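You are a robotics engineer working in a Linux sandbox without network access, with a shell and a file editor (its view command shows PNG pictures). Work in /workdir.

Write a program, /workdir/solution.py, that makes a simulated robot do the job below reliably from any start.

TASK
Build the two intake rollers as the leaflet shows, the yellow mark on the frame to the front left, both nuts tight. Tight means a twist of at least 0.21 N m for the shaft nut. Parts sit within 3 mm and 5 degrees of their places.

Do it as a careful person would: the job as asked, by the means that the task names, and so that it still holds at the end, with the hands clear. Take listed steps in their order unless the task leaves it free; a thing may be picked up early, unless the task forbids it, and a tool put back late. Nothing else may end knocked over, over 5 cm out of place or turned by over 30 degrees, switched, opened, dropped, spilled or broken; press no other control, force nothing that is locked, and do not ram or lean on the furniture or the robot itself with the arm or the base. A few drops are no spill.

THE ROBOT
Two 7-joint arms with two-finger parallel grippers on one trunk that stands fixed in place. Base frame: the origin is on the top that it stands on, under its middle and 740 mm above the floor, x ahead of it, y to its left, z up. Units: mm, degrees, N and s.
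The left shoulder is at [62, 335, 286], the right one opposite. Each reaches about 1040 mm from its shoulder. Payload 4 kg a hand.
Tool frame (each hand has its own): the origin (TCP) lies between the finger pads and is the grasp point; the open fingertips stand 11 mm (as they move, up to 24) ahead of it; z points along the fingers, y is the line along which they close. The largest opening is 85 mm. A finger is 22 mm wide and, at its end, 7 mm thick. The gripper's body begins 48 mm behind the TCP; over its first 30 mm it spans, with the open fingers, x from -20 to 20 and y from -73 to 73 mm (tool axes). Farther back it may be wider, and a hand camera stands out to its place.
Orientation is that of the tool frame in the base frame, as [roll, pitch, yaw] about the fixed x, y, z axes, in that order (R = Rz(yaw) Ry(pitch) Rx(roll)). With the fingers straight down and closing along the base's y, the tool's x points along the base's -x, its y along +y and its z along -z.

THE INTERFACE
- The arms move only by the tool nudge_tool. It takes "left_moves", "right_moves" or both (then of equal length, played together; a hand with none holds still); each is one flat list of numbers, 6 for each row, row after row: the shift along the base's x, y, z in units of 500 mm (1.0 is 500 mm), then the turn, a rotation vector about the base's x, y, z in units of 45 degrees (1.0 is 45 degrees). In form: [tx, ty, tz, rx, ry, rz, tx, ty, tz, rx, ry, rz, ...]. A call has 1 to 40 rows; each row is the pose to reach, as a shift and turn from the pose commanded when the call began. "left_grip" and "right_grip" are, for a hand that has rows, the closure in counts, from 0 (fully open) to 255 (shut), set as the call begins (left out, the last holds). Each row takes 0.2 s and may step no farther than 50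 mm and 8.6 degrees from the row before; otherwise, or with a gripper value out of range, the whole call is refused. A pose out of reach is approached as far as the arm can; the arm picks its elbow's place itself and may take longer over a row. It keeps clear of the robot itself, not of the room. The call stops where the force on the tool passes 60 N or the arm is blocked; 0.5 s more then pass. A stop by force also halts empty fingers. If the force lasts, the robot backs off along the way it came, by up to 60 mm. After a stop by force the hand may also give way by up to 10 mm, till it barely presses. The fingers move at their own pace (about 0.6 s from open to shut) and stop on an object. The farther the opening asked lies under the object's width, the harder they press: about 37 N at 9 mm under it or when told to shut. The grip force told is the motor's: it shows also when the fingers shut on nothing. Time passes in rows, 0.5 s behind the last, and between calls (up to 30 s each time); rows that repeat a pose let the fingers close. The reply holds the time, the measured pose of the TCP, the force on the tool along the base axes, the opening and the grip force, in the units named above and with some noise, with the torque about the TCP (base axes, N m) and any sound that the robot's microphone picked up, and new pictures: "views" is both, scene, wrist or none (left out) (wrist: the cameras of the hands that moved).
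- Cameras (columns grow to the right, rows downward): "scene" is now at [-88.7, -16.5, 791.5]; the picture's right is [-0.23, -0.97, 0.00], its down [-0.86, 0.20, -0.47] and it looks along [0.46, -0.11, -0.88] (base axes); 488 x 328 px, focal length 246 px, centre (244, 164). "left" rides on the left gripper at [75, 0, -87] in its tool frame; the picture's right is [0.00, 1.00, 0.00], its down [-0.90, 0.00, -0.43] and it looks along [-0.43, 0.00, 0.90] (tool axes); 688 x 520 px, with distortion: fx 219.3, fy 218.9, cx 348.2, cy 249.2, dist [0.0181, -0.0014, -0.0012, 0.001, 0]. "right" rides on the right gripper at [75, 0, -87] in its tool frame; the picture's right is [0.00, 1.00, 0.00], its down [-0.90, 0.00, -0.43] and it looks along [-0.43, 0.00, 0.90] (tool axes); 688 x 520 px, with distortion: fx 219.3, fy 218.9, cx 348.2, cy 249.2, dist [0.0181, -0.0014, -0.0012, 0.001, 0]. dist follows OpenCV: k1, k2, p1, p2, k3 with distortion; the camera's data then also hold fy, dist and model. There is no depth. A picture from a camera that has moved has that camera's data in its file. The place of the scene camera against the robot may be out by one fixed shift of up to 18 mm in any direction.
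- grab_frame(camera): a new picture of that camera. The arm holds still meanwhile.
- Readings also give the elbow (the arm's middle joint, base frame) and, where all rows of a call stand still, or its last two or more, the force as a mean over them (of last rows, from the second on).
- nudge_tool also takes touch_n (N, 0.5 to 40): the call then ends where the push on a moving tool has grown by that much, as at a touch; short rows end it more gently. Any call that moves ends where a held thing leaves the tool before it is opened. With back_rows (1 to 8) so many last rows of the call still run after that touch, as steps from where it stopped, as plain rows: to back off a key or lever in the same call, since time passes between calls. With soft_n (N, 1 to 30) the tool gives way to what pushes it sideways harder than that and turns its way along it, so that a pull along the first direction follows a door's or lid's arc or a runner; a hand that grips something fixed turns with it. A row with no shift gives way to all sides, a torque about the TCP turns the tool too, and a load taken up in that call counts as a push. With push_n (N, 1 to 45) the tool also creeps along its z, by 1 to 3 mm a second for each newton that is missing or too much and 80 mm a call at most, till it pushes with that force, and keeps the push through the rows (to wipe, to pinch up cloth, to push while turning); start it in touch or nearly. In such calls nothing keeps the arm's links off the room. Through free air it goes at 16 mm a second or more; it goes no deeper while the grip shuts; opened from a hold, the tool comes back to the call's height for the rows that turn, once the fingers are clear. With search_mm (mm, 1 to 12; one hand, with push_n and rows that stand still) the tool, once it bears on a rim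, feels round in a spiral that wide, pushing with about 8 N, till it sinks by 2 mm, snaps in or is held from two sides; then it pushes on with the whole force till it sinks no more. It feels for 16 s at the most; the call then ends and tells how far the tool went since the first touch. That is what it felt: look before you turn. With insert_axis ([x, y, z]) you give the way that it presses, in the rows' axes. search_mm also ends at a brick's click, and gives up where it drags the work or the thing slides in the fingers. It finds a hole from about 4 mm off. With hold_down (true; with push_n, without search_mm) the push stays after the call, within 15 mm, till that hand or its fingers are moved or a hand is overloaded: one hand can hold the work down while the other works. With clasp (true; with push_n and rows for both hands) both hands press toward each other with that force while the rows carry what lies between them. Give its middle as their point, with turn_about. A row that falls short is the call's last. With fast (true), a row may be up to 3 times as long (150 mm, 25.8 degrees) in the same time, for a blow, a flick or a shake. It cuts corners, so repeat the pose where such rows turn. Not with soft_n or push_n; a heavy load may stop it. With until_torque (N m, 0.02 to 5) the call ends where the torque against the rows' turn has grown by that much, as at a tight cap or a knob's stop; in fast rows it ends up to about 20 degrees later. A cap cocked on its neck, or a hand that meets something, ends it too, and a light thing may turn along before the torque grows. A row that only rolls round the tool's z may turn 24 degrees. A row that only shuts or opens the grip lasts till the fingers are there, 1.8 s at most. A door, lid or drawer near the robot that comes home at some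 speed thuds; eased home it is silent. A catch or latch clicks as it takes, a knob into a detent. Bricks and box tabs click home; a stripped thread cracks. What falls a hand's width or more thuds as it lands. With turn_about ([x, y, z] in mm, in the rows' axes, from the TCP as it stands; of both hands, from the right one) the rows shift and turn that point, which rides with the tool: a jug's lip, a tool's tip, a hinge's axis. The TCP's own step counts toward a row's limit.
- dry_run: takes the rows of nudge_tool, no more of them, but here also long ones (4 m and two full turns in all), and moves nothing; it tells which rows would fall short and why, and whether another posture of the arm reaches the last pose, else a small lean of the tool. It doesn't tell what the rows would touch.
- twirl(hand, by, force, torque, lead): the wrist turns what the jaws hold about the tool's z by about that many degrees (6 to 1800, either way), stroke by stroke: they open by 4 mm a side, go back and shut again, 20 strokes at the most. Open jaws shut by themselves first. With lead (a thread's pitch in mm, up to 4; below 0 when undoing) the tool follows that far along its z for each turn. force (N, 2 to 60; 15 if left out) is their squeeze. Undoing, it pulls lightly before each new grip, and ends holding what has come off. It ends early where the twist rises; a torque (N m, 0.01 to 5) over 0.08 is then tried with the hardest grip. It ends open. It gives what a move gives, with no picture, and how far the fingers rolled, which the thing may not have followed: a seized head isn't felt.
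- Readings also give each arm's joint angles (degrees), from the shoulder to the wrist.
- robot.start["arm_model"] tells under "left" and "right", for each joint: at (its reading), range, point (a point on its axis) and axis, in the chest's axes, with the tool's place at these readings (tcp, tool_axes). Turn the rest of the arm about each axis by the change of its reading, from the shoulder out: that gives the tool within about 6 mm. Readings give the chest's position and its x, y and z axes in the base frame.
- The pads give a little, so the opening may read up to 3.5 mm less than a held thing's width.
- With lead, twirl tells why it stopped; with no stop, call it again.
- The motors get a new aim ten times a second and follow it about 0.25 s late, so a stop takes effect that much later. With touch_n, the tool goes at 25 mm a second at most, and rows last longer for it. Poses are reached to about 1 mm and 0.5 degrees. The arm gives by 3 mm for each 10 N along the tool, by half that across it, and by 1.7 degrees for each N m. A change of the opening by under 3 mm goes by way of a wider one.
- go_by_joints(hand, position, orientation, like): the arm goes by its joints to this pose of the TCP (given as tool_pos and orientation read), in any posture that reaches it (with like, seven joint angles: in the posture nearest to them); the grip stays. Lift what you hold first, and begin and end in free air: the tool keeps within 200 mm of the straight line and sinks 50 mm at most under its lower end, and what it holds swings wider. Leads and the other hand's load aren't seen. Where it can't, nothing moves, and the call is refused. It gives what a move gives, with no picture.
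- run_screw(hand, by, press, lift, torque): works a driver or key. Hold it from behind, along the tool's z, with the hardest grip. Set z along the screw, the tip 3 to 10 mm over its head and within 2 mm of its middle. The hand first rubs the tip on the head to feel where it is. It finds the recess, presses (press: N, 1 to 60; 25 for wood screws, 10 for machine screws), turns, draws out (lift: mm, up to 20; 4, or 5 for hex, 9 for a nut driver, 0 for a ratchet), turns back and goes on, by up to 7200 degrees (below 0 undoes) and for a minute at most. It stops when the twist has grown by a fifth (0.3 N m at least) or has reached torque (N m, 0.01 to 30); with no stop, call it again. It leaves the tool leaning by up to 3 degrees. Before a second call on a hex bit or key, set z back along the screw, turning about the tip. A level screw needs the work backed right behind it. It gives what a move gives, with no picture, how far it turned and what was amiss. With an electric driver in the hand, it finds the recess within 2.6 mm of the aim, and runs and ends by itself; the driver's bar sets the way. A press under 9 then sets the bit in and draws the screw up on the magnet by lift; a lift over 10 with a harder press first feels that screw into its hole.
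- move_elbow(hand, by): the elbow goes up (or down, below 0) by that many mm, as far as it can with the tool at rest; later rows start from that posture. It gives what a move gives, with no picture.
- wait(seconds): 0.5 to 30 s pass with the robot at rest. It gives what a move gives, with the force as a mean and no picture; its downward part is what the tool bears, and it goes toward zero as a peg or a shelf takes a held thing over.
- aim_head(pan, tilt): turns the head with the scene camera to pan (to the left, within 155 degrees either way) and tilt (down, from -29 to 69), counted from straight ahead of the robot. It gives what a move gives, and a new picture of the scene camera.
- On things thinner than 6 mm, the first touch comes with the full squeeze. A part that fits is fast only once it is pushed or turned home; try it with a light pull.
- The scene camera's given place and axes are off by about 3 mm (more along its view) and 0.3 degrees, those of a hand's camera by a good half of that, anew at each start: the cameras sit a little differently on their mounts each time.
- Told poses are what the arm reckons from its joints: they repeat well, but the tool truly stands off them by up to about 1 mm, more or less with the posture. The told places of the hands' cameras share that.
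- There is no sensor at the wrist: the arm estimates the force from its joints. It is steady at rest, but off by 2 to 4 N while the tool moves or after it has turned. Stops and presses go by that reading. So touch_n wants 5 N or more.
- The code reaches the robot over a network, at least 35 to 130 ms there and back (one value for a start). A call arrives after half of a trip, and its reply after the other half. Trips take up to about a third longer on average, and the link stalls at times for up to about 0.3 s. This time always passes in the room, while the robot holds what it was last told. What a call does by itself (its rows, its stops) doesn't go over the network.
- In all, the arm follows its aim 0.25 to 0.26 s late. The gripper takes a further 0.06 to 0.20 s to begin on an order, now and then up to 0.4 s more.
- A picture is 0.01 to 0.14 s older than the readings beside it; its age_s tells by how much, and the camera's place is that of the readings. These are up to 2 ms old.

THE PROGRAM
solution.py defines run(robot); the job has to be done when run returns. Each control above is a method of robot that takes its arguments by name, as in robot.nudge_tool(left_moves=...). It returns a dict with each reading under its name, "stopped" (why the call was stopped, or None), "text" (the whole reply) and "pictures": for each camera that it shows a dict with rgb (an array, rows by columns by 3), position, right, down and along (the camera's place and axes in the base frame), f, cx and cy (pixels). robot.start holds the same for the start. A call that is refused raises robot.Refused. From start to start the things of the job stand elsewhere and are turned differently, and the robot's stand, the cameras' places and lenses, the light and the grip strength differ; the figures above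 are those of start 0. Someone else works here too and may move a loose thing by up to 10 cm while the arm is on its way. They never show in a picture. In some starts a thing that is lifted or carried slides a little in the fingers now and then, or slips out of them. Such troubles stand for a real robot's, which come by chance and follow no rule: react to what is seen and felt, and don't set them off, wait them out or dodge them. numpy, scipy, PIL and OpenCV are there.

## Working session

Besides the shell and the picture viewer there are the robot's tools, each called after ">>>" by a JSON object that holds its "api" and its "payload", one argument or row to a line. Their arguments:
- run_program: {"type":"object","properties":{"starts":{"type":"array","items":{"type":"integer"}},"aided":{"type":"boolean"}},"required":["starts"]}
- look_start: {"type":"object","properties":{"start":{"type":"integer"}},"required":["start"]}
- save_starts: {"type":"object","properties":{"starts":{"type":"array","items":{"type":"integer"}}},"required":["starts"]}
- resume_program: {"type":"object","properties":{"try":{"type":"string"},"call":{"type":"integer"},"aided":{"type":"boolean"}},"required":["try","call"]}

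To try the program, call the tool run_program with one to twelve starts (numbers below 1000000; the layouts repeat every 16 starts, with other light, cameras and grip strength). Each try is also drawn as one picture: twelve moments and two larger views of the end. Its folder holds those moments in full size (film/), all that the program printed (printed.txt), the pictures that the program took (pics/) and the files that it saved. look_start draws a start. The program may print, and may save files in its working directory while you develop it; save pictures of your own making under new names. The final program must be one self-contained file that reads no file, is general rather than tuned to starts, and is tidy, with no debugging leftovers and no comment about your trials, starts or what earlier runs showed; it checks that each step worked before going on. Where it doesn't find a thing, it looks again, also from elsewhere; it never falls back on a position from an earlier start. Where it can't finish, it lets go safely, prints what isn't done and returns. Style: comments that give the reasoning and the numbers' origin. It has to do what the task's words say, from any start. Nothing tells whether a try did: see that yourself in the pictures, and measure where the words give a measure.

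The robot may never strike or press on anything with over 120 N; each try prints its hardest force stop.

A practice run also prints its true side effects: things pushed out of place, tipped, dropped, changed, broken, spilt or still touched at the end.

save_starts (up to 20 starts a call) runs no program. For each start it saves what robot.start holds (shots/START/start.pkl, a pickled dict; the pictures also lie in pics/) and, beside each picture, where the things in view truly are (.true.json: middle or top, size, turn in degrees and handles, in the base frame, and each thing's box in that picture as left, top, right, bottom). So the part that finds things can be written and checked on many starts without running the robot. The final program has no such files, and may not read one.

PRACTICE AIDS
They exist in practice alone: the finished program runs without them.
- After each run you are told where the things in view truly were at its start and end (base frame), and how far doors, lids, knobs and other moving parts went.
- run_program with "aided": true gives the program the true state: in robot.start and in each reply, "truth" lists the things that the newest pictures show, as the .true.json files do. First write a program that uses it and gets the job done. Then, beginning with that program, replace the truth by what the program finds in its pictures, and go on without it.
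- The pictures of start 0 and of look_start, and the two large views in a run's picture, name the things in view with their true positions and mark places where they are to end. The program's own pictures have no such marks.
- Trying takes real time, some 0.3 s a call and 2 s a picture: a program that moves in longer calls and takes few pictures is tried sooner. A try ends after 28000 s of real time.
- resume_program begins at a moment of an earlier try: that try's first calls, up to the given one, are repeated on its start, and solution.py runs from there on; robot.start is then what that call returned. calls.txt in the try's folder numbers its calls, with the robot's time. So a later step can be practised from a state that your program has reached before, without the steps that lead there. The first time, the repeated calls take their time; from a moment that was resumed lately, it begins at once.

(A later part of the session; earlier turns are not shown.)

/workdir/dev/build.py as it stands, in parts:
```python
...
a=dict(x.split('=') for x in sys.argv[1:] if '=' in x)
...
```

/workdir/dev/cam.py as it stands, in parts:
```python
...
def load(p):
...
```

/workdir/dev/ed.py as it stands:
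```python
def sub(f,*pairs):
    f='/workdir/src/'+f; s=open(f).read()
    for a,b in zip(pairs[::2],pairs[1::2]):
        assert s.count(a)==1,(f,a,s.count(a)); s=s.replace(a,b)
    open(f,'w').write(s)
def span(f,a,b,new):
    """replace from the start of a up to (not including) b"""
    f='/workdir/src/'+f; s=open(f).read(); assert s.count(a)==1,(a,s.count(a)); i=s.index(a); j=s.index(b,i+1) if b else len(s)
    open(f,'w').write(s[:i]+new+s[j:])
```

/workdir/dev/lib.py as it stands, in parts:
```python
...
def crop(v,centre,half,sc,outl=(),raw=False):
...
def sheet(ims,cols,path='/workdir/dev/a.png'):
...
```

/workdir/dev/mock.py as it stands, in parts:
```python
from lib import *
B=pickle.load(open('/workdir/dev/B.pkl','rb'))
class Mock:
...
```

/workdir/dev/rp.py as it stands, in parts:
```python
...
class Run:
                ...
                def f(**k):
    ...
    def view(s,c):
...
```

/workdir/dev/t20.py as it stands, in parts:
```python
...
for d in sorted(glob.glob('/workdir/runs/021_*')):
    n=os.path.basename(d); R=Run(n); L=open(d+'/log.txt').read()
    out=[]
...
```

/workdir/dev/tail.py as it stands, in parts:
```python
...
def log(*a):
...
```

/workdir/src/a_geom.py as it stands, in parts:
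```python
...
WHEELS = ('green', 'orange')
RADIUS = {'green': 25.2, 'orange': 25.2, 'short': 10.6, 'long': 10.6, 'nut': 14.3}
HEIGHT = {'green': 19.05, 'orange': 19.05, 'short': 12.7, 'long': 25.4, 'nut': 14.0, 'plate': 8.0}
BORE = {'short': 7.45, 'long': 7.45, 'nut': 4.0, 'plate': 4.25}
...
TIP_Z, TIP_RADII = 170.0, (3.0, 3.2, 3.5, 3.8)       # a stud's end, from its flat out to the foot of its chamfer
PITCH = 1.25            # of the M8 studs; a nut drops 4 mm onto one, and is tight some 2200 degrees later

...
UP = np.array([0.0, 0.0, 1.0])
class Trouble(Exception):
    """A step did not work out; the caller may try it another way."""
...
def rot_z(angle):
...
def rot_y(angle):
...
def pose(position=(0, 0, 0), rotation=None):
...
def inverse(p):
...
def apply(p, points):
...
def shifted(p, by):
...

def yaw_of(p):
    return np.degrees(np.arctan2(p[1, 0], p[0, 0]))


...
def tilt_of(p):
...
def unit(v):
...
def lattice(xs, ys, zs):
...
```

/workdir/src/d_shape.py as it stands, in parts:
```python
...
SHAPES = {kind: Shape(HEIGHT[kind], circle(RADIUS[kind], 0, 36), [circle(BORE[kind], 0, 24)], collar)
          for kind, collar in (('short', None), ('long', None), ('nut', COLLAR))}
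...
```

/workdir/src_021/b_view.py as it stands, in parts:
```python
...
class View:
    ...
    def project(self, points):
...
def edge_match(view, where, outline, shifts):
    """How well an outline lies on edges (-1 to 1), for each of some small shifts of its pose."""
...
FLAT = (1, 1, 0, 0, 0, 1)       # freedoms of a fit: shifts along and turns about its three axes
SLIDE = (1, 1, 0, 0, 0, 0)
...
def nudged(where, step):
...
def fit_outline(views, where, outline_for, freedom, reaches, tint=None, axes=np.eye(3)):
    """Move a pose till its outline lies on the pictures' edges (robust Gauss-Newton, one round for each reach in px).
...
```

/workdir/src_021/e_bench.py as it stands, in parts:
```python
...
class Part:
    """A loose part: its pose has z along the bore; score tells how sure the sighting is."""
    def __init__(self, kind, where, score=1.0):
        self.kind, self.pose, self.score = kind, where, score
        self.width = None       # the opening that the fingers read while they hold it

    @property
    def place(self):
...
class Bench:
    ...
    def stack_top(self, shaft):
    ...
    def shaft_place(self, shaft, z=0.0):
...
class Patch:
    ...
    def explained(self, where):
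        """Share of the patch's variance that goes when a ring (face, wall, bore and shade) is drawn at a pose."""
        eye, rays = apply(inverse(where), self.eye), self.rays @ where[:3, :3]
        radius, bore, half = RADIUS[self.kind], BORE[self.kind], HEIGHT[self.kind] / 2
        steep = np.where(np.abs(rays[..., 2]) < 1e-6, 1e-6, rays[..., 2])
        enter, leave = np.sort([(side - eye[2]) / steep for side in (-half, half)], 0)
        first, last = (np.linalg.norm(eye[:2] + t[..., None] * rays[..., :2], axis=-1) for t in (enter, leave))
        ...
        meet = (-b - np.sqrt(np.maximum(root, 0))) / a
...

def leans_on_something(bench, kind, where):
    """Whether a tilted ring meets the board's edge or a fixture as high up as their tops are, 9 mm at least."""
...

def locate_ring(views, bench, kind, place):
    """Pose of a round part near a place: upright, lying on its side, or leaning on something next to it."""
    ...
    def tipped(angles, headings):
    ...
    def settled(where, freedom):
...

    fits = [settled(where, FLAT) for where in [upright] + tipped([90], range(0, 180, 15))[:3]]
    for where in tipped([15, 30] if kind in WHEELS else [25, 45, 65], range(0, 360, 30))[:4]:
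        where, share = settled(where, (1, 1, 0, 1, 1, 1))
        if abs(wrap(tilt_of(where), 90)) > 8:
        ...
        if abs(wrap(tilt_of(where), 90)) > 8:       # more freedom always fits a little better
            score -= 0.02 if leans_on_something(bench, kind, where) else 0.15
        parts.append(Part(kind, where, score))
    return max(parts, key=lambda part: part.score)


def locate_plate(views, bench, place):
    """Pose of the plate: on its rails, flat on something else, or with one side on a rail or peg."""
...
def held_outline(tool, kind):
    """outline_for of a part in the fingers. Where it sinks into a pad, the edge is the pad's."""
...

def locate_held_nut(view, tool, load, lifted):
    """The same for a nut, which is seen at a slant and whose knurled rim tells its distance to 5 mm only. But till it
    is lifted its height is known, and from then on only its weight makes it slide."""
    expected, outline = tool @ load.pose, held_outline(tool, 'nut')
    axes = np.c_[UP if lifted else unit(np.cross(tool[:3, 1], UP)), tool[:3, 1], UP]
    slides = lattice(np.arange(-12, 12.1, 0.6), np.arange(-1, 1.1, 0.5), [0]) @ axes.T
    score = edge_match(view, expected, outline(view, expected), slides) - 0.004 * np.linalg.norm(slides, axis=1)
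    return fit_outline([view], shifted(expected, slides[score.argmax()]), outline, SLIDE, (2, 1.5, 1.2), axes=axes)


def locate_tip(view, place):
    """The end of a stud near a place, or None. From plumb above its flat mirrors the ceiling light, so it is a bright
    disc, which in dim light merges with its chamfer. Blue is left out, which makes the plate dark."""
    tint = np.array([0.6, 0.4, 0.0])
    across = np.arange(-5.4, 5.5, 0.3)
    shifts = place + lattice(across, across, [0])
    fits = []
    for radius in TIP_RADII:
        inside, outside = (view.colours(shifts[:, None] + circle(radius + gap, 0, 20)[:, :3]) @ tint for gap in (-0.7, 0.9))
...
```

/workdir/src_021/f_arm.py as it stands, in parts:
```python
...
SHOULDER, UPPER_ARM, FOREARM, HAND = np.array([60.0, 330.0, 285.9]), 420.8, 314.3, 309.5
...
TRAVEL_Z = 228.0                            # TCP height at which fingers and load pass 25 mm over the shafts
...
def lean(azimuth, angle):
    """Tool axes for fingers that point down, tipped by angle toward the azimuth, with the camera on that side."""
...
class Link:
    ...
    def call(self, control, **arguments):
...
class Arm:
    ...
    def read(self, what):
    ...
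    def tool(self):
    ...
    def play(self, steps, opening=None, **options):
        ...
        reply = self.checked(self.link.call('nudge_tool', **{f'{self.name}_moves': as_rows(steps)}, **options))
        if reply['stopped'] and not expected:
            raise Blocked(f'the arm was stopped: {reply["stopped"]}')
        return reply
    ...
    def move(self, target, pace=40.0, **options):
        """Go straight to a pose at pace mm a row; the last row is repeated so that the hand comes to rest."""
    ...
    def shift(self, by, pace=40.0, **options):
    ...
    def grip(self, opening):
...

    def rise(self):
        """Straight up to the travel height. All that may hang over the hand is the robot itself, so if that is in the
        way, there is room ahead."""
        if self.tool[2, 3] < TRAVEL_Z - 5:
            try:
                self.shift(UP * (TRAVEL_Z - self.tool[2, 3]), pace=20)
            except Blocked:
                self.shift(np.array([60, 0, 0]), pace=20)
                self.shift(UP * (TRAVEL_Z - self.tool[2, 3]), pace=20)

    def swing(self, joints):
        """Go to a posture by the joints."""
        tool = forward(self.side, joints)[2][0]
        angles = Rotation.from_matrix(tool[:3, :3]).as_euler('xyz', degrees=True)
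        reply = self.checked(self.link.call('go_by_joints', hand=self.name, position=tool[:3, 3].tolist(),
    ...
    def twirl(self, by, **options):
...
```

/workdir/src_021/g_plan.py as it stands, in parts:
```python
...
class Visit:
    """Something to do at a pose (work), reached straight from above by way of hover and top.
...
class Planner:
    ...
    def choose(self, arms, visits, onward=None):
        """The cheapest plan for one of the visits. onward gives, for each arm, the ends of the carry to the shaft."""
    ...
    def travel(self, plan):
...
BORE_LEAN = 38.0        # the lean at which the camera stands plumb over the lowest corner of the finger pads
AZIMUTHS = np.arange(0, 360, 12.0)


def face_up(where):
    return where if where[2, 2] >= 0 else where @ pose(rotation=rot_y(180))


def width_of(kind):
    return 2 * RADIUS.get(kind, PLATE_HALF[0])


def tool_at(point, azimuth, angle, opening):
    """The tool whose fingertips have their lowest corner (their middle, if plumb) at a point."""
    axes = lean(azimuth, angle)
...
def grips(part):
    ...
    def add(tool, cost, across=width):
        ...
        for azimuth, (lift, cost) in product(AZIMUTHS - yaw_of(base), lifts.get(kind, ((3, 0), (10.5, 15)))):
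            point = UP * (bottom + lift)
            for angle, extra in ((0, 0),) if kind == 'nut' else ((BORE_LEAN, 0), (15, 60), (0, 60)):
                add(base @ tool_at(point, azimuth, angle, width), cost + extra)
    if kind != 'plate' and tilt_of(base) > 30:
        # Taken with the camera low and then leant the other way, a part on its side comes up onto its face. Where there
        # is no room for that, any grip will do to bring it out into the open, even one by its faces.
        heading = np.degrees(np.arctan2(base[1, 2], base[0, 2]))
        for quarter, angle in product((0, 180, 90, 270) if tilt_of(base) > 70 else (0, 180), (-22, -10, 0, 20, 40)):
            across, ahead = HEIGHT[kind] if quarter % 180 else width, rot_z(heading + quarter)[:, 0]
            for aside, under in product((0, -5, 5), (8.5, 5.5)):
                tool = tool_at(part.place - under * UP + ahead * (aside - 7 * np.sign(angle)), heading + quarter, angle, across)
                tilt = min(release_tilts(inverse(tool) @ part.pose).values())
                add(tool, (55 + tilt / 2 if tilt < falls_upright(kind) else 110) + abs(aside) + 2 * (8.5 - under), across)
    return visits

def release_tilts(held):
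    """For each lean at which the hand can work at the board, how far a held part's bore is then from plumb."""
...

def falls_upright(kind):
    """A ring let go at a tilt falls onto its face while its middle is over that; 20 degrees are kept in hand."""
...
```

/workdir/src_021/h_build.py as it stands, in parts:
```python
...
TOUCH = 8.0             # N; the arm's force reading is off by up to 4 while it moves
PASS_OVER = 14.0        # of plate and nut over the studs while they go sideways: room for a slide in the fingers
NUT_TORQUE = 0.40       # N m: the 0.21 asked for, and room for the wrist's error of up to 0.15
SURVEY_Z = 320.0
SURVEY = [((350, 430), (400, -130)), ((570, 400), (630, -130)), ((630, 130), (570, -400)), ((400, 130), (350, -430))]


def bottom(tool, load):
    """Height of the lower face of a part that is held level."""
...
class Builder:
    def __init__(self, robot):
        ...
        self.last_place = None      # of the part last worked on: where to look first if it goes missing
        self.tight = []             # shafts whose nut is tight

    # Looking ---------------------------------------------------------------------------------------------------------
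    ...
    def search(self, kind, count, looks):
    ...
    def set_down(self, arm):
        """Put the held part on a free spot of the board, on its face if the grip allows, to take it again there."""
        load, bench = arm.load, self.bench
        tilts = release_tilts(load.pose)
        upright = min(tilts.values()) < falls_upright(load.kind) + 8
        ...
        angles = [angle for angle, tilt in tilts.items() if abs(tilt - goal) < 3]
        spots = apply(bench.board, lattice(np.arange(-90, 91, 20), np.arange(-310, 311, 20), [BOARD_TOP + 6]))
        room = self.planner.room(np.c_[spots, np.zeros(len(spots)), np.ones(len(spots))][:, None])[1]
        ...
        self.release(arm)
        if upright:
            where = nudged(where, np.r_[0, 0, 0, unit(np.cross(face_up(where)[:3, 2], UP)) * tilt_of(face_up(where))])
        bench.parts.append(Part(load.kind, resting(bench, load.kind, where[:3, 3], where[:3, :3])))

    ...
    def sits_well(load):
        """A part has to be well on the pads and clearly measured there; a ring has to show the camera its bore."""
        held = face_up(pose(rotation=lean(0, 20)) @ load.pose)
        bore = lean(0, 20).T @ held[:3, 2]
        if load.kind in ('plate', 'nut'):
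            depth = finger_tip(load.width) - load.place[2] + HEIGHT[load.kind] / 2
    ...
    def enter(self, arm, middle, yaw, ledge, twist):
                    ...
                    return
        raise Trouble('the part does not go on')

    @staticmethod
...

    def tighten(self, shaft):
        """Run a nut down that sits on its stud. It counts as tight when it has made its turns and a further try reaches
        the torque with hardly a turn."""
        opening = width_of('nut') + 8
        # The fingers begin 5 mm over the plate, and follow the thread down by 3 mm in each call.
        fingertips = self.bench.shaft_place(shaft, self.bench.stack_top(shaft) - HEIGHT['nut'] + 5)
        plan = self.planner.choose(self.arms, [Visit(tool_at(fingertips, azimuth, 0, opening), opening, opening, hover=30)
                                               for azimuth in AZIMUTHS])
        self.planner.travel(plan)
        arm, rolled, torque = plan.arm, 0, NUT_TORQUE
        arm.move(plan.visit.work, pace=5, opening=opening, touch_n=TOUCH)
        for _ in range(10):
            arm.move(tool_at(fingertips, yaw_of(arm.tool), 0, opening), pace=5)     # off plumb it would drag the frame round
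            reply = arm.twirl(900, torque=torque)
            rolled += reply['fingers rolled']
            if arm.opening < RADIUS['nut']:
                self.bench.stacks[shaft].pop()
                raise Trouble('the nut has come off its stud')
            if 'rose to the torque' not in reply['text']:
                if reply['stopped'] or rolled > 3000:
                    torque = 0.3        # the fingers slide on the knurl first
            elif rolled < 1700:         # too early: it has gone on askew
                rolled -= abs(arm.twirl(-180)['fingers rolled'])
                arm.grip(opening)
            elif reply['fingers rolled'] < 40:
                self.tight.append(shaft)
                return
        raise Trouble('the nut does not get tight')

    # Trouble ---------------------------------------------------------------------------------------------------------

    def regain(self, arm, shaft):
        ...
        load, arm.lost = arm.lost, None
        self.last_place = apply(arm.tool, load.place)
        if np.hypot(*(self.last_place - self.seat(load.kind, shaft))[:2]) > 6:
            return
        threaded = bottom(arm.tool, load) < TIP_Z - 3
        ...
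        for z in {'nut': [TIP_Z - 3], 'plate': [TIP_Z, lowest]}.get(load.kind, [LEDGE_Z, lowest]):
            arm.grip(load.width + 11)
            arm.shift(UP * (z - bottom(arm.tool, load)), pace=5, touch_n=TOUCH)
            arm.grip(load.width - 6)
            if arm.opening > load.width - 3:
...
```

```bash
cd /workdir && cat > /tmp/e.py <<'EOF'
import sys; sys.path.insert(0,'/workdir/dev')
from ed import *
sub('e_bench.py',
'''        radius, bore, half = RADIUS[self.kind], BORE[self.kind], HEIGHT[self.kind] / 2
''','''        radius, bore, shape = RADIUS[self.kind], BORE[self.kind], SHAPES[self.kind]
''',
'for side in (-half, half)], 0)','for side in (shape.foot, shape.top)], 0)',
'''    fits = [settled(where, FLAT) for where in [upright] + tipped([90], range(0, 180, 15))[:3]]
    for where in tipped([15, 30] if kind in WHEELS else [25, 45, 65], range(0, 360, 30))[:4]:
''','''    guesses = [upright] + tipped([90], range(0, 360 if kind == 'nut' else 180, 15))[:3]
    slants = [15, 30] if kind in WHEELS else [25, 45, 65]
    if kind == 'nut':
        guesses, slants = guesses + tipped([180], [0]), slants + [115, 135, 155]
    fits = [settled(where, FLAT) for where in guesses]
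    for where in tipped(slants, range(0, 360, 30))[:4]:
''')
span('e_bench.py','def locate_held_nut','def locate_tip','''def locate_held_nut(view, tool, load, lifted):
    """The same for a nut, which is seen at a slant and whose knurled rim tells its distance to 5 mm only. But till it
    is lifted its height is known, and from then on only its weight makes it slide. The first look also tells which
    way its collar points."""
    expected, outline = tool @ load.pose, held_outline(tool, 'nut')
    axes = np.c_[UP if lifted else unit(np.cross(tool[:3, 1], UP)), tool[:3, 1], UP]
    slides = lattice(np.arange(-12, 12.1, 0.6), np.arange(-1, 1.1, 0.5), [0]) @ axes.T
    fits = []
    for guess in [expected] if lifted else [expected, turned_over(expected)]:
        score = edge_match(view, guess, outline(view, guess), slides) - 0.004 * np.linalg.norm(slides, axis=1)
        guess = shifted(guess, slides[score.argmax()])
        fits.append(fit_outline([view], guess, outline, SLIDE, (2, 1.5, 1.2), axes=axes))
    log('nut shares', [fit[1] for fit in fits])  # DEV
    # The more edges a pose shows, the less likely it is that a share of them matches by chance.
    return max(fits, key=lambda fit: fit[1] * np.sqrt(len(outline(view, fit[0]))))


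''')
sub('a_geom.py','''def yaw_of(p):''','''def turned_over(p):
    return p @ pose(rotation=rot_y(180))


def yaw_of(p):''')
EOF
python3 /tmp/e.py
cat > dev/t21.py <<'EOF'
from rp import *
import re,lib
src=open('/workdir/src/e_bench.py').read().replace("    return max(parts, key=lambda part: part.score)\n\n\ndef locate_plate","    return parts\n\n\ndef locate_plate")
i=src.index('def locate_ring'); exec(src[i:src.index('def locate_plate')])
for d in sorted(glob.glob('/workdir/runs/02[01]_*')):
    n=os.path.basename(d); R=Run(n); L=open(d+'/log.txt').read()
    for m in re.finditer(r'(?:#(\d+) pic \w+\n#.*\n)?#(\d+) pic \w+\nboard.*\nfound (.*)',L):
      for q in re.finditer(r'nut \[(\S+) (\S+) (\S+)\] (\S+) \S+ ([0-9.]+)',m[3]):
        vs=[R.view(int(c)) for c in (m[1],m[2]) if c]
        t=time.time(); ps=locate_ring(vs,vs[0].b.bench,'nut',np.array([float(q[i]) for i in (1,2,3)]))
        ps.sort(key=lambda p:-p.score)
        print(n,m[2],len(vs),q[5],' '.join('%.0f:%.2f'%(tilt_of(p.pose),p.score) for p in ps[:4]),'%.1fs'%(time.time()-t))
EOF
cd dev; python3 t21.py
```

```text
020_start16 384 2 0.89 0:0.82 18:0.77 19:0.75 9:0.66 0.3s
020_start16 384 2 0.81 0:0.73 180:0.58 16:0.53 21:0.50 0.3s
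020_start16 409 2 0.84 0:0.77 180:0.60 10:0.58 15:0.54 0.4s
020_start17 347 2 0.85 0:0.78 8:0.58 180:0.58 12:0.55 0.4s
020_start17 347 2 0.84 0:0.78 10:0.60 180:0.59 20:0.53 0.3s
020_start17 436 2 0.82 0:0.74 17:0.64 17:0.63 180:0.59 0.4s
020_start18 230 1 0.92 0:0.83 65:0.63 180:0.59 90:0.58 0.2s
020_start18 230 1 0.91 0:0.86 64:0.71 180:0.66 90:0.64 0.2s
020_start18 232 1 0.92 0:0.84 64:0.71 180:0.65 90:0.62 0.3s
020_start18 232 1 0.90 0:0.84 67:0.62 90:0.59 90:0.57 0.2s
020_start18 238 1 0.93 0:0.85 180:0.65 72:0.60 90:0.57 0.2s
020_start18 238 1 0.86 0:0.83 90:0.69 90:0.69 180:0.61 0.2s
020_start18 242 1 0.94 0:0.80 154:0.75 24:0.72 24:0.72 0.2s
020_start18 242 1 0.86 16:0.84 18:0.84 16:0.83 17:0.83 0.2s
020_start18 260 1 0.93 0:0.85 25:0.85 24:0.85 38:0.78 0.2s
020_start18 260 1 0.91 0:0.88 60:0.79 180:0.74 22:0.65 0.2s
020_start19 237 2 0.88 0:0.83 25:0.60 180:0.57 53:0.51 0.6s
020_start19 339 2 0.77 0:0.72 180:0.54 16:0.49 23:0.47 0.4s
020_start19 364 2 0.78 0:0.71 29:0.61 180:0.55 61:0.54 0.7s
021_start17 290 1 0.92 0:0.88 180:0.69 62:0.66 26:0.64 0.2s
021_start17 359 2 0.84 0:0.77 11:0.59 180:0.57 9:0.57 0.4s
021_start17 389 2 0.79 0:0.72 180:0.58 11:0.54 15:0.52 0.4s
021_start18 30 1 0.92 0:0.85 22:0.78 180:0.73 10:0.68 0.2s
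021_start18 30 1 0.90 0:0.89 64:0.75 180:0.71 25:0.61 0.2s
021_start18 365 2 0.82 0:0.75 180:0.57 17:0.52 16:0.51 0.3s
021_start18 395 2 0.77 0:0.70 8:0.54 9:0.53 8:0.53 0.4s
021_start28 89 1 0.93 0:0.88 62:0.78 27:0.76 180:0.66 0.2s
021_start28 391 2 0.79 0:0.73 180:0.58 11:0.56 24:0.50 0.3s
021_start28 422 2 0.83 0:0.76 22:0.66 180:0.59 13:0.56 0.4s
021_start28 443 1 0.68 0:0.91 180:0.84 9:0.74 90:0.39 0.2s
021_start28 449 2 0.76 180:0.67 0:0.66 21:0.57 25:0.44 0.3s
021_start29 369 1 0.95 0:0.88 26:0.72 21:0.69 63:0.65 0.2s
021_start29 369 1 0.94 0:0.87 90:0.61 90:0.61 90:0.60 0.2s
021_start29 371 1 0.96 0:0.87 90:0.62 180:0.61 90:0.59 0.2s
021_start29 371 1 0.92 0:0.91 180:0.71 16:0.64 90:0.62 0.2s
021_start29 375 1 0.94 0:0.91 61:0.76 180:0.70 27:0.62 0.2s
021_start29 375 1 0.93 0:0.89 180:0.68 69:0.64 90:0.62 0.2s
021_start29 383 1 0.95 0:0.90 67:0.76 28:0.75 180:0.70 0.4s
021_start29 383 1 0.94 0:0.90 180:0.74 8:0.73 23:0.68 0.2s
021_start29 391 1 0.94 0:0.89 180:0.75 13:0.74 13:0.73 0.3s
021_start29 391 1 0.94 0:0.86 180:0.76 18:0.73 18:0.73 0.2s
021_start29 442 2 0.84 0:0.75 180:0.59 11:0.57 10:0.56 0.3s
021_start29 442 2 0.83 0:0.77 180:0.57 17:0.51 21:0.50 0.4s
021_start29 472 2 0.79 0:0.72 11:0.56 180:0.55 15:0.52 0.6s
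021_start30 338 2 0.86 0:0.80 180:0.59 11:0.58 10:0.58 0.5s
021_start30 338 2 0.86 0:0.81 32:0.69 25:0.68 10:0.60 0.3s
021_start30 368 2 0.77 0:0.70 9:0.55 180:0.54 10:0.54 0.3s
021_start31 100 2 0.92 0:0.86 180:0.59 27:0.54 27:0.53 0.2s
021_start31 337 2 0.79 0:0.72 18:0.69 24:0.63 180:0.56 0.4s
021_start31 367 2 0.83 0:0.77 180:0.59 11:0.58 12:0.56 0.4s
021_start36 126 2 0.91 0:0.85 180:0.65 19:0.56 23:0.52 0.4s
021_start36 373 2 0.85 0:0.78 180:0.60 13:0.58 14:0.57 0.3s
021_start36 401 1 0.86 0:0.89 180:0.69 60:0.63 27:0.62 0.2s
021_start36 407 2 0.80 0:0.73 180:0.58 17:0.51 19:0.50 0.6s
021_start38 196 2 0.91 0:0.88 25:0.72 180:0.69 90:0.54 0.2s
021_start38 342 2 0.85 0:0.78 180:0.62 12:0.56 16:0.53 0.4s
021_start38 382 1 0.94 0:0.89 24:0.76 180:0.76 45:0.72 0.2s
021_start38 411 1 0.92 0:0.88 25:0.77 42:0.77 180:0.74 0.2s
021_start38 450 2 0.77 0:0.70 180:0.56 13:0.50 13:0.48 0.3s
```

```bash
cd /workdir/dev && cat > t22.py <<'EOF'
from rp import *
import re,lib
src=open('/workdir/src/e_bench.py').read().replace("    return max(parts, key=lambda part: part.score)\n\n\ndef locate_plate","    return parts,fits,patches\n\n\ndef locate_plate")
i=src.index('def locate_ring'); exec(src[i:src.index('def locate_plate')])
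ims=[]
for n,c in (('021_start28',449),('021_start28',422),('021_start31',337),('020_start16',384)):
    R=Run(n); L=open(R.dir+'/log.txt').read()
    m=re.search(r'#%d pic \w+\nboard.*\nfound (.*)'%c,L); q=re.search(r'nut \[(\S+) (\S+) (\S+)\]',m[1])
    vs=[R.view(c-2),R.view(c)]
    ps,fits,patches=locate_ring(vs,vs[0].b.bench,'nut',np.array([float(q[i]) for i in (1,2,3)]))
    print(n,c,' '.join('%.0f:%.2f(e%.2f x%.2f)'%(tilt_of(p.pose),p.score,f[1],np.mean([a.explained(p.pose) for a in patches])) for p,f in zip(ps,fits)))
    p=max(ps,key=lambda p:p.score)
    for v in vs:
        ims.append(crop(v,v.project(p.place),28,7))
        ims.append(crop(v,v.project(p.place),28,7,[(v.project(apply(p.pose,SHAPES['nut'].outline(v,p.pose)[:,:3])),(255,0,0))]))
sheet(ims,4)
EOF
python3 t22.py
```

```text
021_start28 449 0:0.66(e0.57 x0.70) 90:0.32(e0.40 x0.29) 90:0.34(e0.39 x0.32) 90:0.29(e0.36 x0.25) 180:0.67(e0.61 x0.70) 22:0.43(e0.49 x0.63) 25:0.44(e0.51 x0.63) 21:0.57(e0.46 x0.67) 24:0.40(e0.45 x0.61)
021_start28 422 0:0.76(e0.67 x0.81) 90:0.34(e0.35 x0.33) 90:0.35(e0.36 x0.34) 90:0.34(e0.31 x0.36) 180:0.59(e0.35 x0.76) 13:0.55(e0.56 x0.78) 22:0.66(e0.53 x0.78) 13:0.56(e0.59 x0.79) 15:0.53(e0.54 x0.77)
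021_start31 337 0:0.72(e0.62 x0.78) 90:0.40(e0.39 x0.40) 90:0.37(e0.32 x0.39) 90:0.34(e0.32 x0.35) 180:0.56(e0.39 x0.67) 24:0.63(e0.52 x0.73) 18:0.69(e0.59 x0.77) 14:0.52(e0.55 x0.74) 13:0.53(e0.56 x0.76)
020_start16 384 0:0.82(e0.73 x0.87) 90:0.16(e0.30 x0.12) 90:0.37(e0.34 x0.38) 90:0.38(e0.30 x0.43) 180:0.65(e0.41 x0.82) 9:0.66(e0.73 x0.85) 18:0.77(e0.73 x0.83) 19:0.75(e0.67 x0.83) 28:0.63(e0.47 x0.76)
```

View /workdir/dev/a.png

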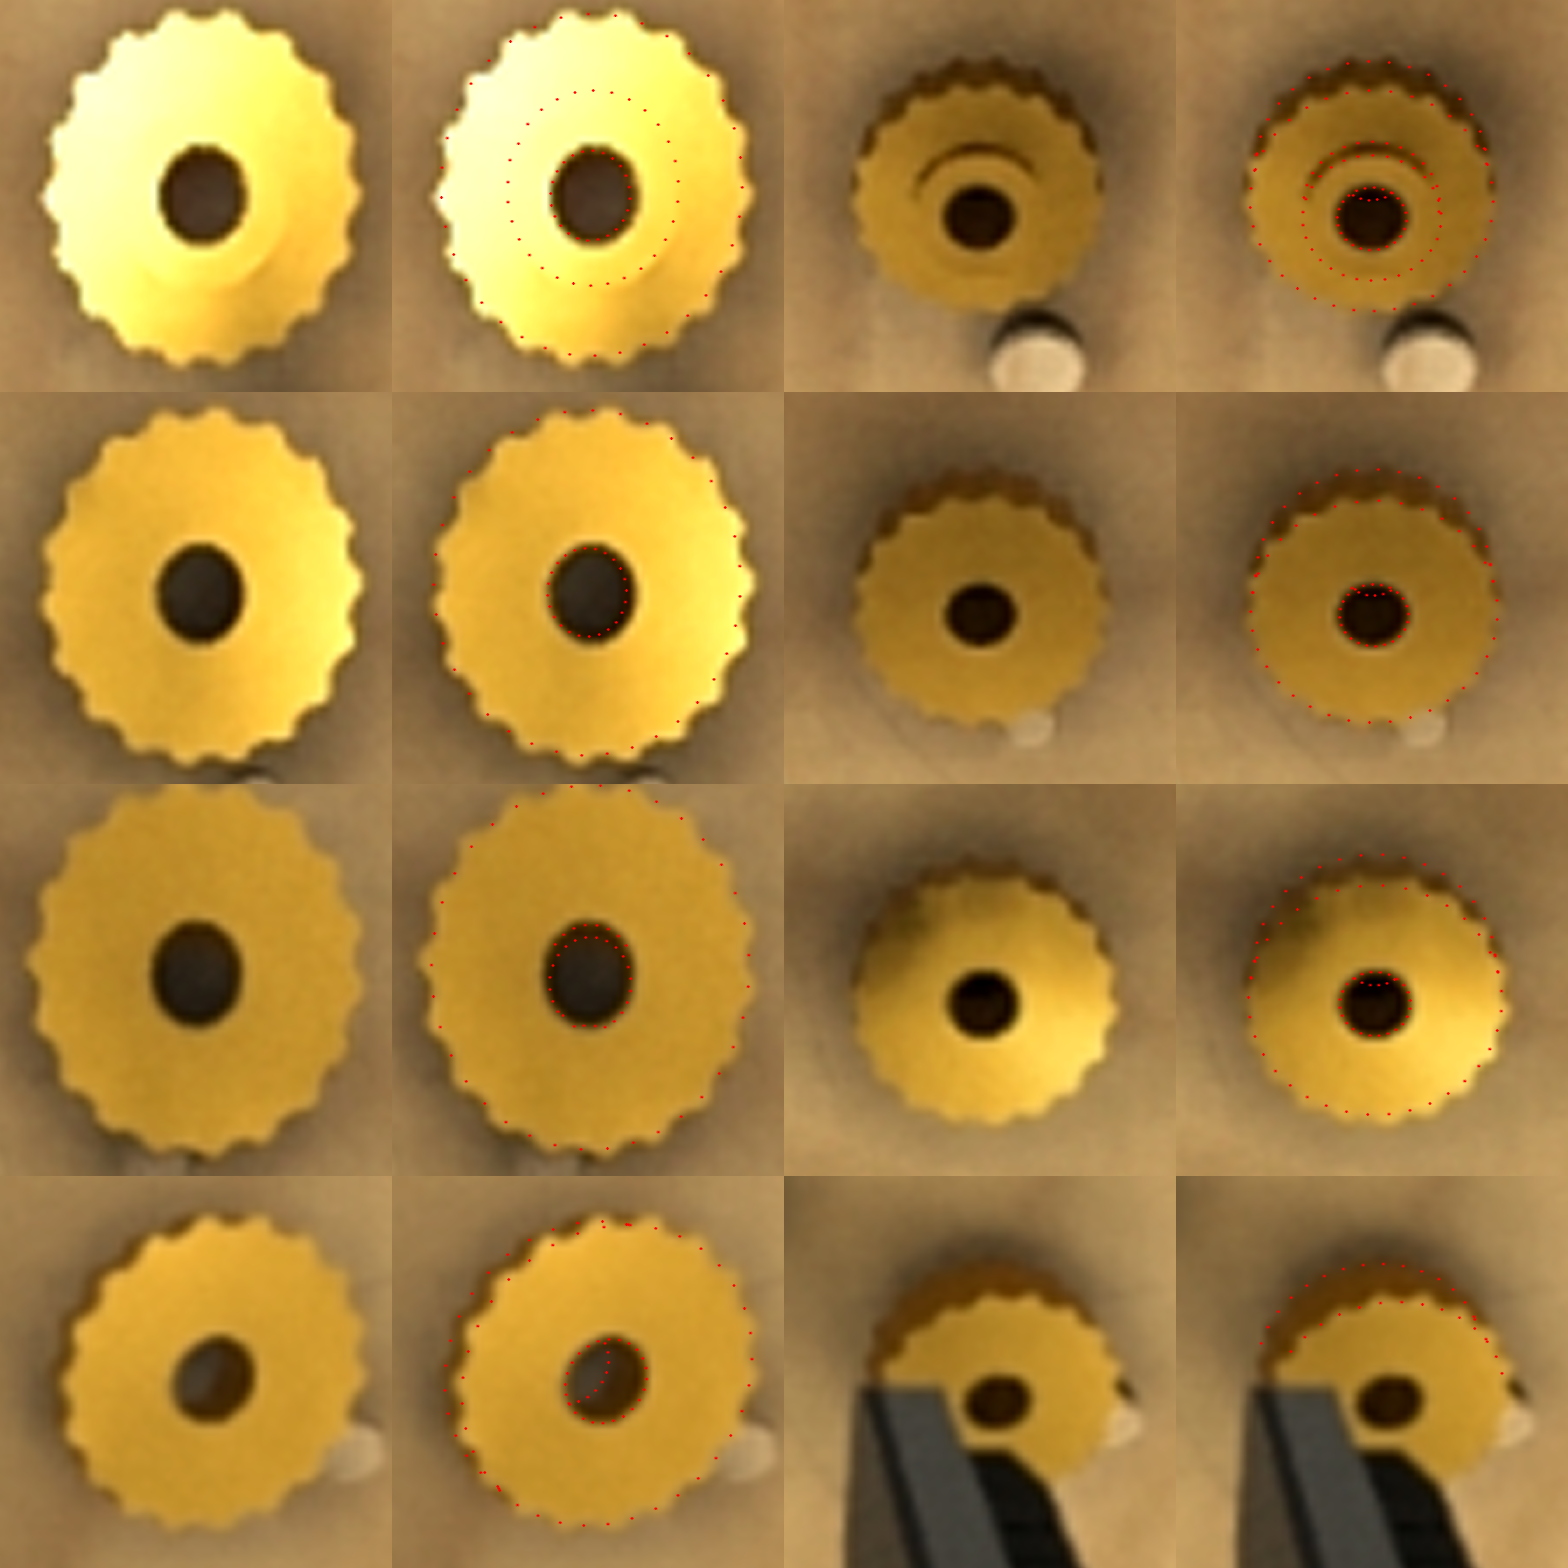

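```bash
cd /workdir && cat > /tmp/e.py <<'EOF'
import sys; sys.path.insert(0,'/workdir/dev')
from ed import *
sub('a_geom.py','''def turned_over(p):
    return p @ pose(rotation=rot_y(180))


''','')
sub('e_bench.py',
'''    for guess in [expected] if lifted else [expected, turned_over(expected)]:
''','''    for tip in (0,) if lifted else (0, -20, 20, 180):
        guess = nudged(expected, np.r_[0, 0, 0, tip * tool[:3, 1]])
''',
'''The first look also tells which
    way its collar points."""''','''The first look also tells whether
    it sits askew or with its collar the other way."""''',
'''            score -= 0.02 if leans_on_something(bench, kind, where) else 0.15
''','''            score -= (0.05 if kind == 'nut' else 0.02) if leans_on_something(bench, kind, where) else 0.15
        if kind == 'nut' and tilt_of(where) > 150:      # from above, half the collar's edges are brass on brass
            score += 0.07
''',
'''        self.width = None       # the opening that the fingers read while they hold it
''','''        self.width = None       # the opening that the fingers read while they hold it
        self.tries = 0          # at its shaft, in that grip
''')
span('g_plan.py','def face_up','def width_of','''def face_up(where):
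    return where if where[2, 2] >= 0 else where @ pose(rotation=rot_y(180))


def slant(kind, where):
    """How far a part is from the way it goes onto its shaft. Only a nut has a wrong way up."""
    return tilt_of(where if kind == 'nut' else face_up(where))


''')
sub('g_plan.py','''            point = UP * (bottom + lift)
            for angle, extra in ((0, 0),) if kind == 'nut' else ((BORE_LEAN, 0), (15, 60), (0, 60)):
                add(base @ tool_at(point, azimuth, angle, width), cost + extra)
''','''            point = UP * (bottom + lift)
            if slant(kind, part.pose) > 90:
                # The hand can't swing through half a turn at the board: a nut on its head is first put on its rim.
                add(base @ tool_at(point + 3 * rot_z(azimuth)[:, 0] - 1.5 * UP, azimuth, LEANS[-1], width), cost + 80)
                add(base @ tool_at(point, azimuth, 0, width), cost + 140)
                continue
            for angle, extra in ((0, 0),) if kind == 'nut' else ((BORE_LEAN, 0), (15, 60), (0, 60)):
                add(base @ tool_at(point, azimuth, angle, width), cost + extra)
''','''                tilt = min(release_tilts(inverse(tool) @ part.pose).values())
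''','''                tilt = release_tilts(kind, inverse(tool) @ part.pose).min()
''','''AZIMUTHS = np.arange(0, 360, 12.0)
''','''LEANS = np.arange(-28, 63, 6)       # at which neither camera nor wrist meets the board
AZIMUTHS = np.arange(0, 360, 12.0)
''')
span('g_plan.py','def release_tilts','def falls_upright','''def release_tilts(kind, held):
    """The slant of a held part at each lean of the hand."""
    return np.array([slant(kind, pose(rotation=lean(0, angle)) @ held) for angle in LEANS])


''')
span('h_build.py','''        tilts = release_tilts(load.pose)''','''        spots = apply(bench.board''','''        tilts = release_tilts(load.kind, load.pose)
        rest = 0 if tilts.min() < falls_upright(load.kind) + 8 else 90 if tilts.min() < 100 else 180
        angles = LEANS[np.abs(tilts - rest) < np.abs(tilts - rest).min() + 3]
''')
sub('h_build.py','''        if upright:
            where = nudged(where, np.r_[0, 0, 0, unit(np.cross(face_up(where)[:3, 2], UP)) * tilt_of(face_up(where))])
''','''        base = face_up(where)
        where = nudged(where, np.r_[0, 0, 0, unit(np.cross(base[:3, 2], UP)) * (tilt_of(base) - rest % 180)])
''',
'''on its face if the grip allows, to take it again there''','''as near upright as the grip allows''',
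'''        held = face_up(pose(rotation=lean(0, 20)) @ load.pose)
        bore = lean(0, 20).T @ held[:3, 2]
''','''        held = pose(rotation=lean(0, 20)) @ load.pose
        bore = lean(0, 20).T @ face_up(held)[:3, 2]
        if load.tries > 1 or slant(load.kind, held) > 90:
            return False
''',
'''        raise Trouble('the part does not go on')
''','''        load.tries += 1
        raise Trouble('the part does not go on')
''',
'''NUT_TORQUE = 0.40       # N m: the 0.21 asked for, and room for the wrist's error of up to 0.15
''','''NUT_TORQUE = 0.40       # N m: the 0.21 asked for, and room for the wrist's error of up to 0.15
CHECK_TORQUE = 0.30     # for the second try, as a weak grip begins to slide on the knurl at 0.4
NUT_RUN = (1700, 2400)  # degrees within which a nut gets tight: 8 mm at its pitch are 2300, less what it drops
''',
'''        self.tight = []             # shafts whose nut is tight
''','''        self.rolls = ([], [])       # how far the fingers have turned each shaft's nut, call by call
        self.tight = []             # shafts whose nut is tight
''')
sub('a_geom.py','''PITCH = 1.25            # of the M8 studs; a nut drops 4 mm onto one, and is tight some 2200 degrees later''','''PITCH = 1.25            # of the M8 studs; a nut drops 4 mm onto one before its thread takes''')
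span('h_build.py','    def tighten','    # Trouble ---','''    def tighten(self, shaft):
        """Run a nut down that sits on its stud. It counts as tight when it has made its turns and a further try reaches
        the torque as well. That takes four calls; after twice as many it is left as it is."""
        opening, rolls = width_of('nut') + 8, self.rolls[shaft]
        # The fingers begin 5 mm over the plate, and follow the thread down by 3 mm in each call.
        fingertips = self.bench.shaft_place(shaft, self.bench.stack_top(shaft) - HEIGHT['nut'] + 5)
        visits = [Visit(tool_at(fingertips, azimuth, 0, opening), opening, opening, hover=30) for azimuth in AZIMUTHS]
        plan = self.planner.choose(self.arms, visits)
        self.planner.travel(plan)
        arm, firm = plan.arm, False
        arm.move(plan.visit.work, pace=5, opening=opening, touch_n=TOUCH)
        while len(rolls) < 8:
            if firm and sum(rolls) < NUT_RUN[0]:        # too early: it has gone on askew
                rolls.append(-abs(arm.twirl(-180)['fingers rolled']))
                arm.grip(opening)
            down = sum(rolls) >= NUT_RUN[0 if firm else 1]
            arm.move(tool_at(fingertips, yaw_of(arm.tool), 0, opening), pace=5)     # off plumb it would drag the frame
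            reply = arm.twirl(180, torque=CHECK_TORQUE) if down else arm.twirl(900, torque=NUT_TORQUE)
            rolls.append(reply['fingers rolled'])
            if arm.opening < width_of('nut') - 3:
                self.bench.stacks[shaft].pop()
                rolls.clear()
                raise Trouble('the nut has come off its stud')
            firm = 'rose to the torque' in reply['text']
            if down and firm:
                self.tight.append(shaft)
                return

''')
span('f_arm.py','    def rise(self):','    def swing','''    def rise(self):
        """Straight up to the travel height, or as far as the arm reaches. All that may hang over the hand is the robot
        itself, and then there is room ahead."""
        if self.tool[2, 3] < TRAVEL_Z - 5:
            try:
                self.shift(UP * (TRAVEL_Z - self.tool[2, 3]), pace=20)
            except Blocked:
                if self.tool[0, 3] < SHOULDER[0] + 200:
                    self.shift(np.array([60, 0, 0]), pace=20)
                    self.shift(UP * (TRAVEL_Z - self.tool[2, 3]), pace=20)
                elif self.tool[2, 3] < 90:      # the fingers are still among the loose parts
                    raise

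''')
sub('f_arm.py','''        if reply['stopped'] and not expected:
''','''        # The robot may notice a slip one call later than the opening shows it.
        if reply['stopped'] and not expected and (self.load or 'left the tool' not in reply['stopped']):
''')
sub('h_build.py','''        self.last_place = apply(arm.tool, load.place)
        if np.hypot''','''        self.last_place = apply(arm.tool, load.place)
        arm.grip(load.width + 11)
        if np.hypot''','''            arm.grip(load.width + 11)
            arm.shift(UP * (z - bottom(arm.tool, load)), pace=5, touch_n=TOUCH)
''','''            arm.shift(UP * (z - bottom(arm.tool, load)), pace=5, touch_n=TOUCH)
''','''                return
        arm.grip(load.width + 11)
        if threaded''','''                return
            arm.grip(load.width + 11)
        if threaded''')
EOF
python3 /tmp/e.py; cat dev/exp2.py; cat dev/mk.sh dev/mock.py; python3 - <<'EOF'
import sys; sys.path.insert(0,'/workdir/dev')
from rp import *
R=Run('021_start28'); print(R.calls[430][2]['stopped'], '|', R.calls[429][2]['stopped'])
EOF
```

```text
def experiment(robot):
    b = Builder(robot); b.survey(); b.bench.parts = []
    out = []
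    for arm in b.arms:
        for az, angle in [(0,0),(90,0),(180,0),(270,0),(90,38),(135,38),(180,38),(225,38),(270,38),(0,38)]:
            try:
                x0 = 420 if (az, angle) == (0, 38) else 330
                plan = b.planner.choose([arm], [Visit(pose((x0, -330, 120), lean(az, angle)), 35, 35)])
                b.planner.travel(plan); arm.move(plan.visit.top, opening=35)
            except Trouble as e:
                log('skip', az, angle, e); continue
            for z in (30, 120, 228):
                steps = [np.r_[np.array([x, -330, z]) - arm.tool[:3, 3], 0, 0, 0] for x in np.linspace(x0, x0 - 234, 40)]
                r = robot.dry_run(**{arm.name + '_moves': as_rows(steps)})
                out.append((arm.name, az, angle, x0, z, arm.joints, b.planner.other(arm).joints, r['text']))
                pickle.dump(out, open('dry.pkl', 'wb'))
#!/bin/bash
cd /workdir/dev; export OMP_NUM_THREADS=1 OPENBLAS_NUM_THREADS=1
python3 mock.py "range(0,8)" > /tmp/m0 2>&1 & python3 mock.py "range(8,16)" > /tmp/m1 2>&1; wait; cat /tmp/m0 /tmp/m1 | sed 's/\. / /g; s/\.\]/]/g; s/  */ /g'
from lib import *
B=pickle.load(open('/workdir/dev/B.pkl','rb'))
class Mock:
    class Refused(Exception): pass
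    def __init__(s):
        s.q={h:backward(sd,pose((*p,320),lean(0,10))[None],0,1)[0] for h,sd,p in zip(('left','right'),(1,-1),SURVEY[-1])}
        s.op={'left':85,'right':85}; s.clock=0; s.start=s.reply(); s.floor={'left':0,'right':0}; s.n=0
    def reply(s):
        r=dict(stopped=None,text='',clock=s.clock)
        for h,sd in (('left',1),('right',-1)):
            T=forward(sd,s.q[h])[2][0]; r[h+'_tool_pos']=T[:3,3]; r[h+'_orientation']=Rotation.from_matrix(T[:3,:3]).as_euler('xyz',degrees=True); r[h+'_joint angles']=s.q[h]; r[h+'_opening']=s.op[h]; r[h+'_wrist_force']=r[h+'_torque']=[0,0,0]
        return r
    def go_by_joints(s,hand,position,orientation,like):
        s.clock+=1.4+np.abs(like-s.q[hand]).max()/23; s.q[hand]=np.array(like); s.n+=1; return s.reply()
    def twirl(s,hand,**k):
        r=s.reply(); s.t=getattr(s,"t",0)+1; r["fingers rolled"]=2200 if s.t%2 else 1; r['stopped']='x'; r['text']='rose to the torque'; s.clock+=100; return r
    def nudge_tool(s,**k):
        for h,sd in (('left',1),('right',-1)):
            if h+'_moves' in k:
                rows=np.reshape(k[h+'_moves'],(-1,6))*(500,500,500,45,45,45); assert len(rows)<=40
                T=nudged(forward(sd,s.q[h])[2][0],rows[-1]); s.q[h]=backward(sd,T[None],s.q[h][2],np.sign(s.q[h][5]))[0]; s.clock+=.2*len(rows)+.6
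                if (s.q[h]<JOINT_LOW).any() or (s.q[h]>JOINT_HIGH).any(): print('LIMIT',s.q[h])
                if h+'_grip' in k: s.op[h]=max(s.floor[h],np.interp(-k[h+'_grip'],-np.array(COUNTS),OPENINGS))
        return s.reply()
class MB(Builder):
    def look(s,arm,lifted=True): return None
    def follow_frame(s,v): pass
    def inspect(s,plan):
        plan.arm.move(plan.visit.hover,opening=plan.visit.opening); return plan.visit.part
    def take(s,plan):
        s.link.robot.floor[plan.arm.name]=plan.visit.shut-.5; v=plan.visit
        c=s.planner.hand_costs([v])[0]
        if c>10 or v.cost>0 or VERB: print('   take',v.part.kind,v.part.place.round(),round(tilt_of(v.part.pose)),plan.arm.name,'cost',v.cost,round(c),plan.joints[-1].round())
        Builder.take(s,plan)
import lib
lib.locate_tip=lambda v,p:p
KN={'short spacer':'short','long spacer':'long','green intake wheel':'green','side plate':'plate','orange intake wheel':'orange','shaft nut':'nut'}
def make(i):
    m=Mock(); b=MB(m); b.bench=Bench(*B[i][:3]); b.planner=Planner(b.bench,b.arms)
    for k,p in B[i][3]:
        t=min(data.truth(i),key=lambda t:np.linalg.norm(t['centre']-p[:3,3]))
        if np.linalg.norm(t['centre']-p[:3,3])<15 and k!='plate':
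            tl=abs(wrap(t['tilt'],180)); R=np.eye(3)
            if tl>80: R=rot_z(t['yaw'])@rot_y(90)
            elif tl>3:
                l=apply(inverse(b.bench.board),t['centre'])[:2]; j=np.argmax(np.abs(l)-BOARD_HALF); n=b.bench.board[:3,j]*np.sign(l[j]); R=turn(np.cross(UP,n)*tl)
            if tl>80 and VERB: print('lying',t,p[:3,2])
            p=pose(t['centre'],R@rot_z(t['yaw']))
        elif k!='plate': p=resting(b.bench,k,p[:3,3],np.eye(3))
        b.bench.parts.append(Part(k,p))
    b.survey=lambda shift:None
    return m,b
VERB=len(sys.argv)>2
if __name__=='__main__':
  for i in eval(sys.argv[1]):
    m,b=make(i); t=time.time(); print('start',i)
    try: b.build(); b.withdraw()
    except Trouble as e:
        print("   TROUBLE",e,[len(x) for x in b.bench.stacks],[(p.place.round(),round(tilt_of(p.pose))) for p in b.bench.parts if p.kind==JOBS[b.bench.built][0]])
        if VERB: raise
    print('   clock %.0f swings %d cpu %.0f'%(m.clock,m.n,time.time()-t))
stopped in row 2 (left hand): the held thing left the tool; the commanded pose is now the measured one | None
```

```bash
cd /workdir/dev && cat > t20.py <<'EOF'
from rp import *
import re,lib
sh=[]
lib.log=lambda *a: sh.append(a[1])
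for d in sorted(glob.glob('/workdir/runs/021_*')):
    n=os.path.basename(d); R=Run(n); L=open(d+'/log.txt').read()
    for m in re.finditer(r'grip\': 198.*\n#(\d+) pic \w+\nheld nut \[(\S+) (\S+) (\S+)\]',L):
        c=int(m[1]); v=R.view(c); z=float(m[4]); v.covered*=0
        w,s=locate_held_nut(v,v.tool,Part('nut',pose((0,0,z),rot_y(180))),False)
        print(n,c,np.array(sh[-1]),round(tilt_of(w)))
EOF
python3 t20.py
```

```text
021_start17 363 [0.74 0.33 0.37 0.36] 0
021_start17 393 [0.67 0.39 0.33 0.3 ] 0
021_start18 369 [0.8  0.29 0.32 0.3 ] 0
021_start18 399 [0.68 0.28 0.27 0.25] 0
021_start28 395 [0.83 0.39 0.35 0.26] 0
021_start28 426 [0.7  0.4  0.36 0.3 ] 0
021_start28 453 [0.56 0.49 0.4  0.66] 180
021_start29 446 [0.71 0.35 0.34 0.3 ] 0
021_start29 476 [0.77 0.33 0.3  0.25] 0
021_start30 342 [0.77 0.29 0.29 0.28] 0
021_start30 372 [0.76 0.31 0.29 0.24] 0
021_start31 341 [0.38 0.39 0.32 0.22] 20
021_start31 371 [0.67 0.31 0.35 0.3 ] 0
021_start36 377 [0.76 0.38 0.4  0.33] 0
021_start36 411 [0.72 0.38 0.29 0.26] 0
021_start38 346 [0.79 0.31 0.37 0.32] 0
021_start38 454 [0.71 0.32 0.3  0.29] 0
```

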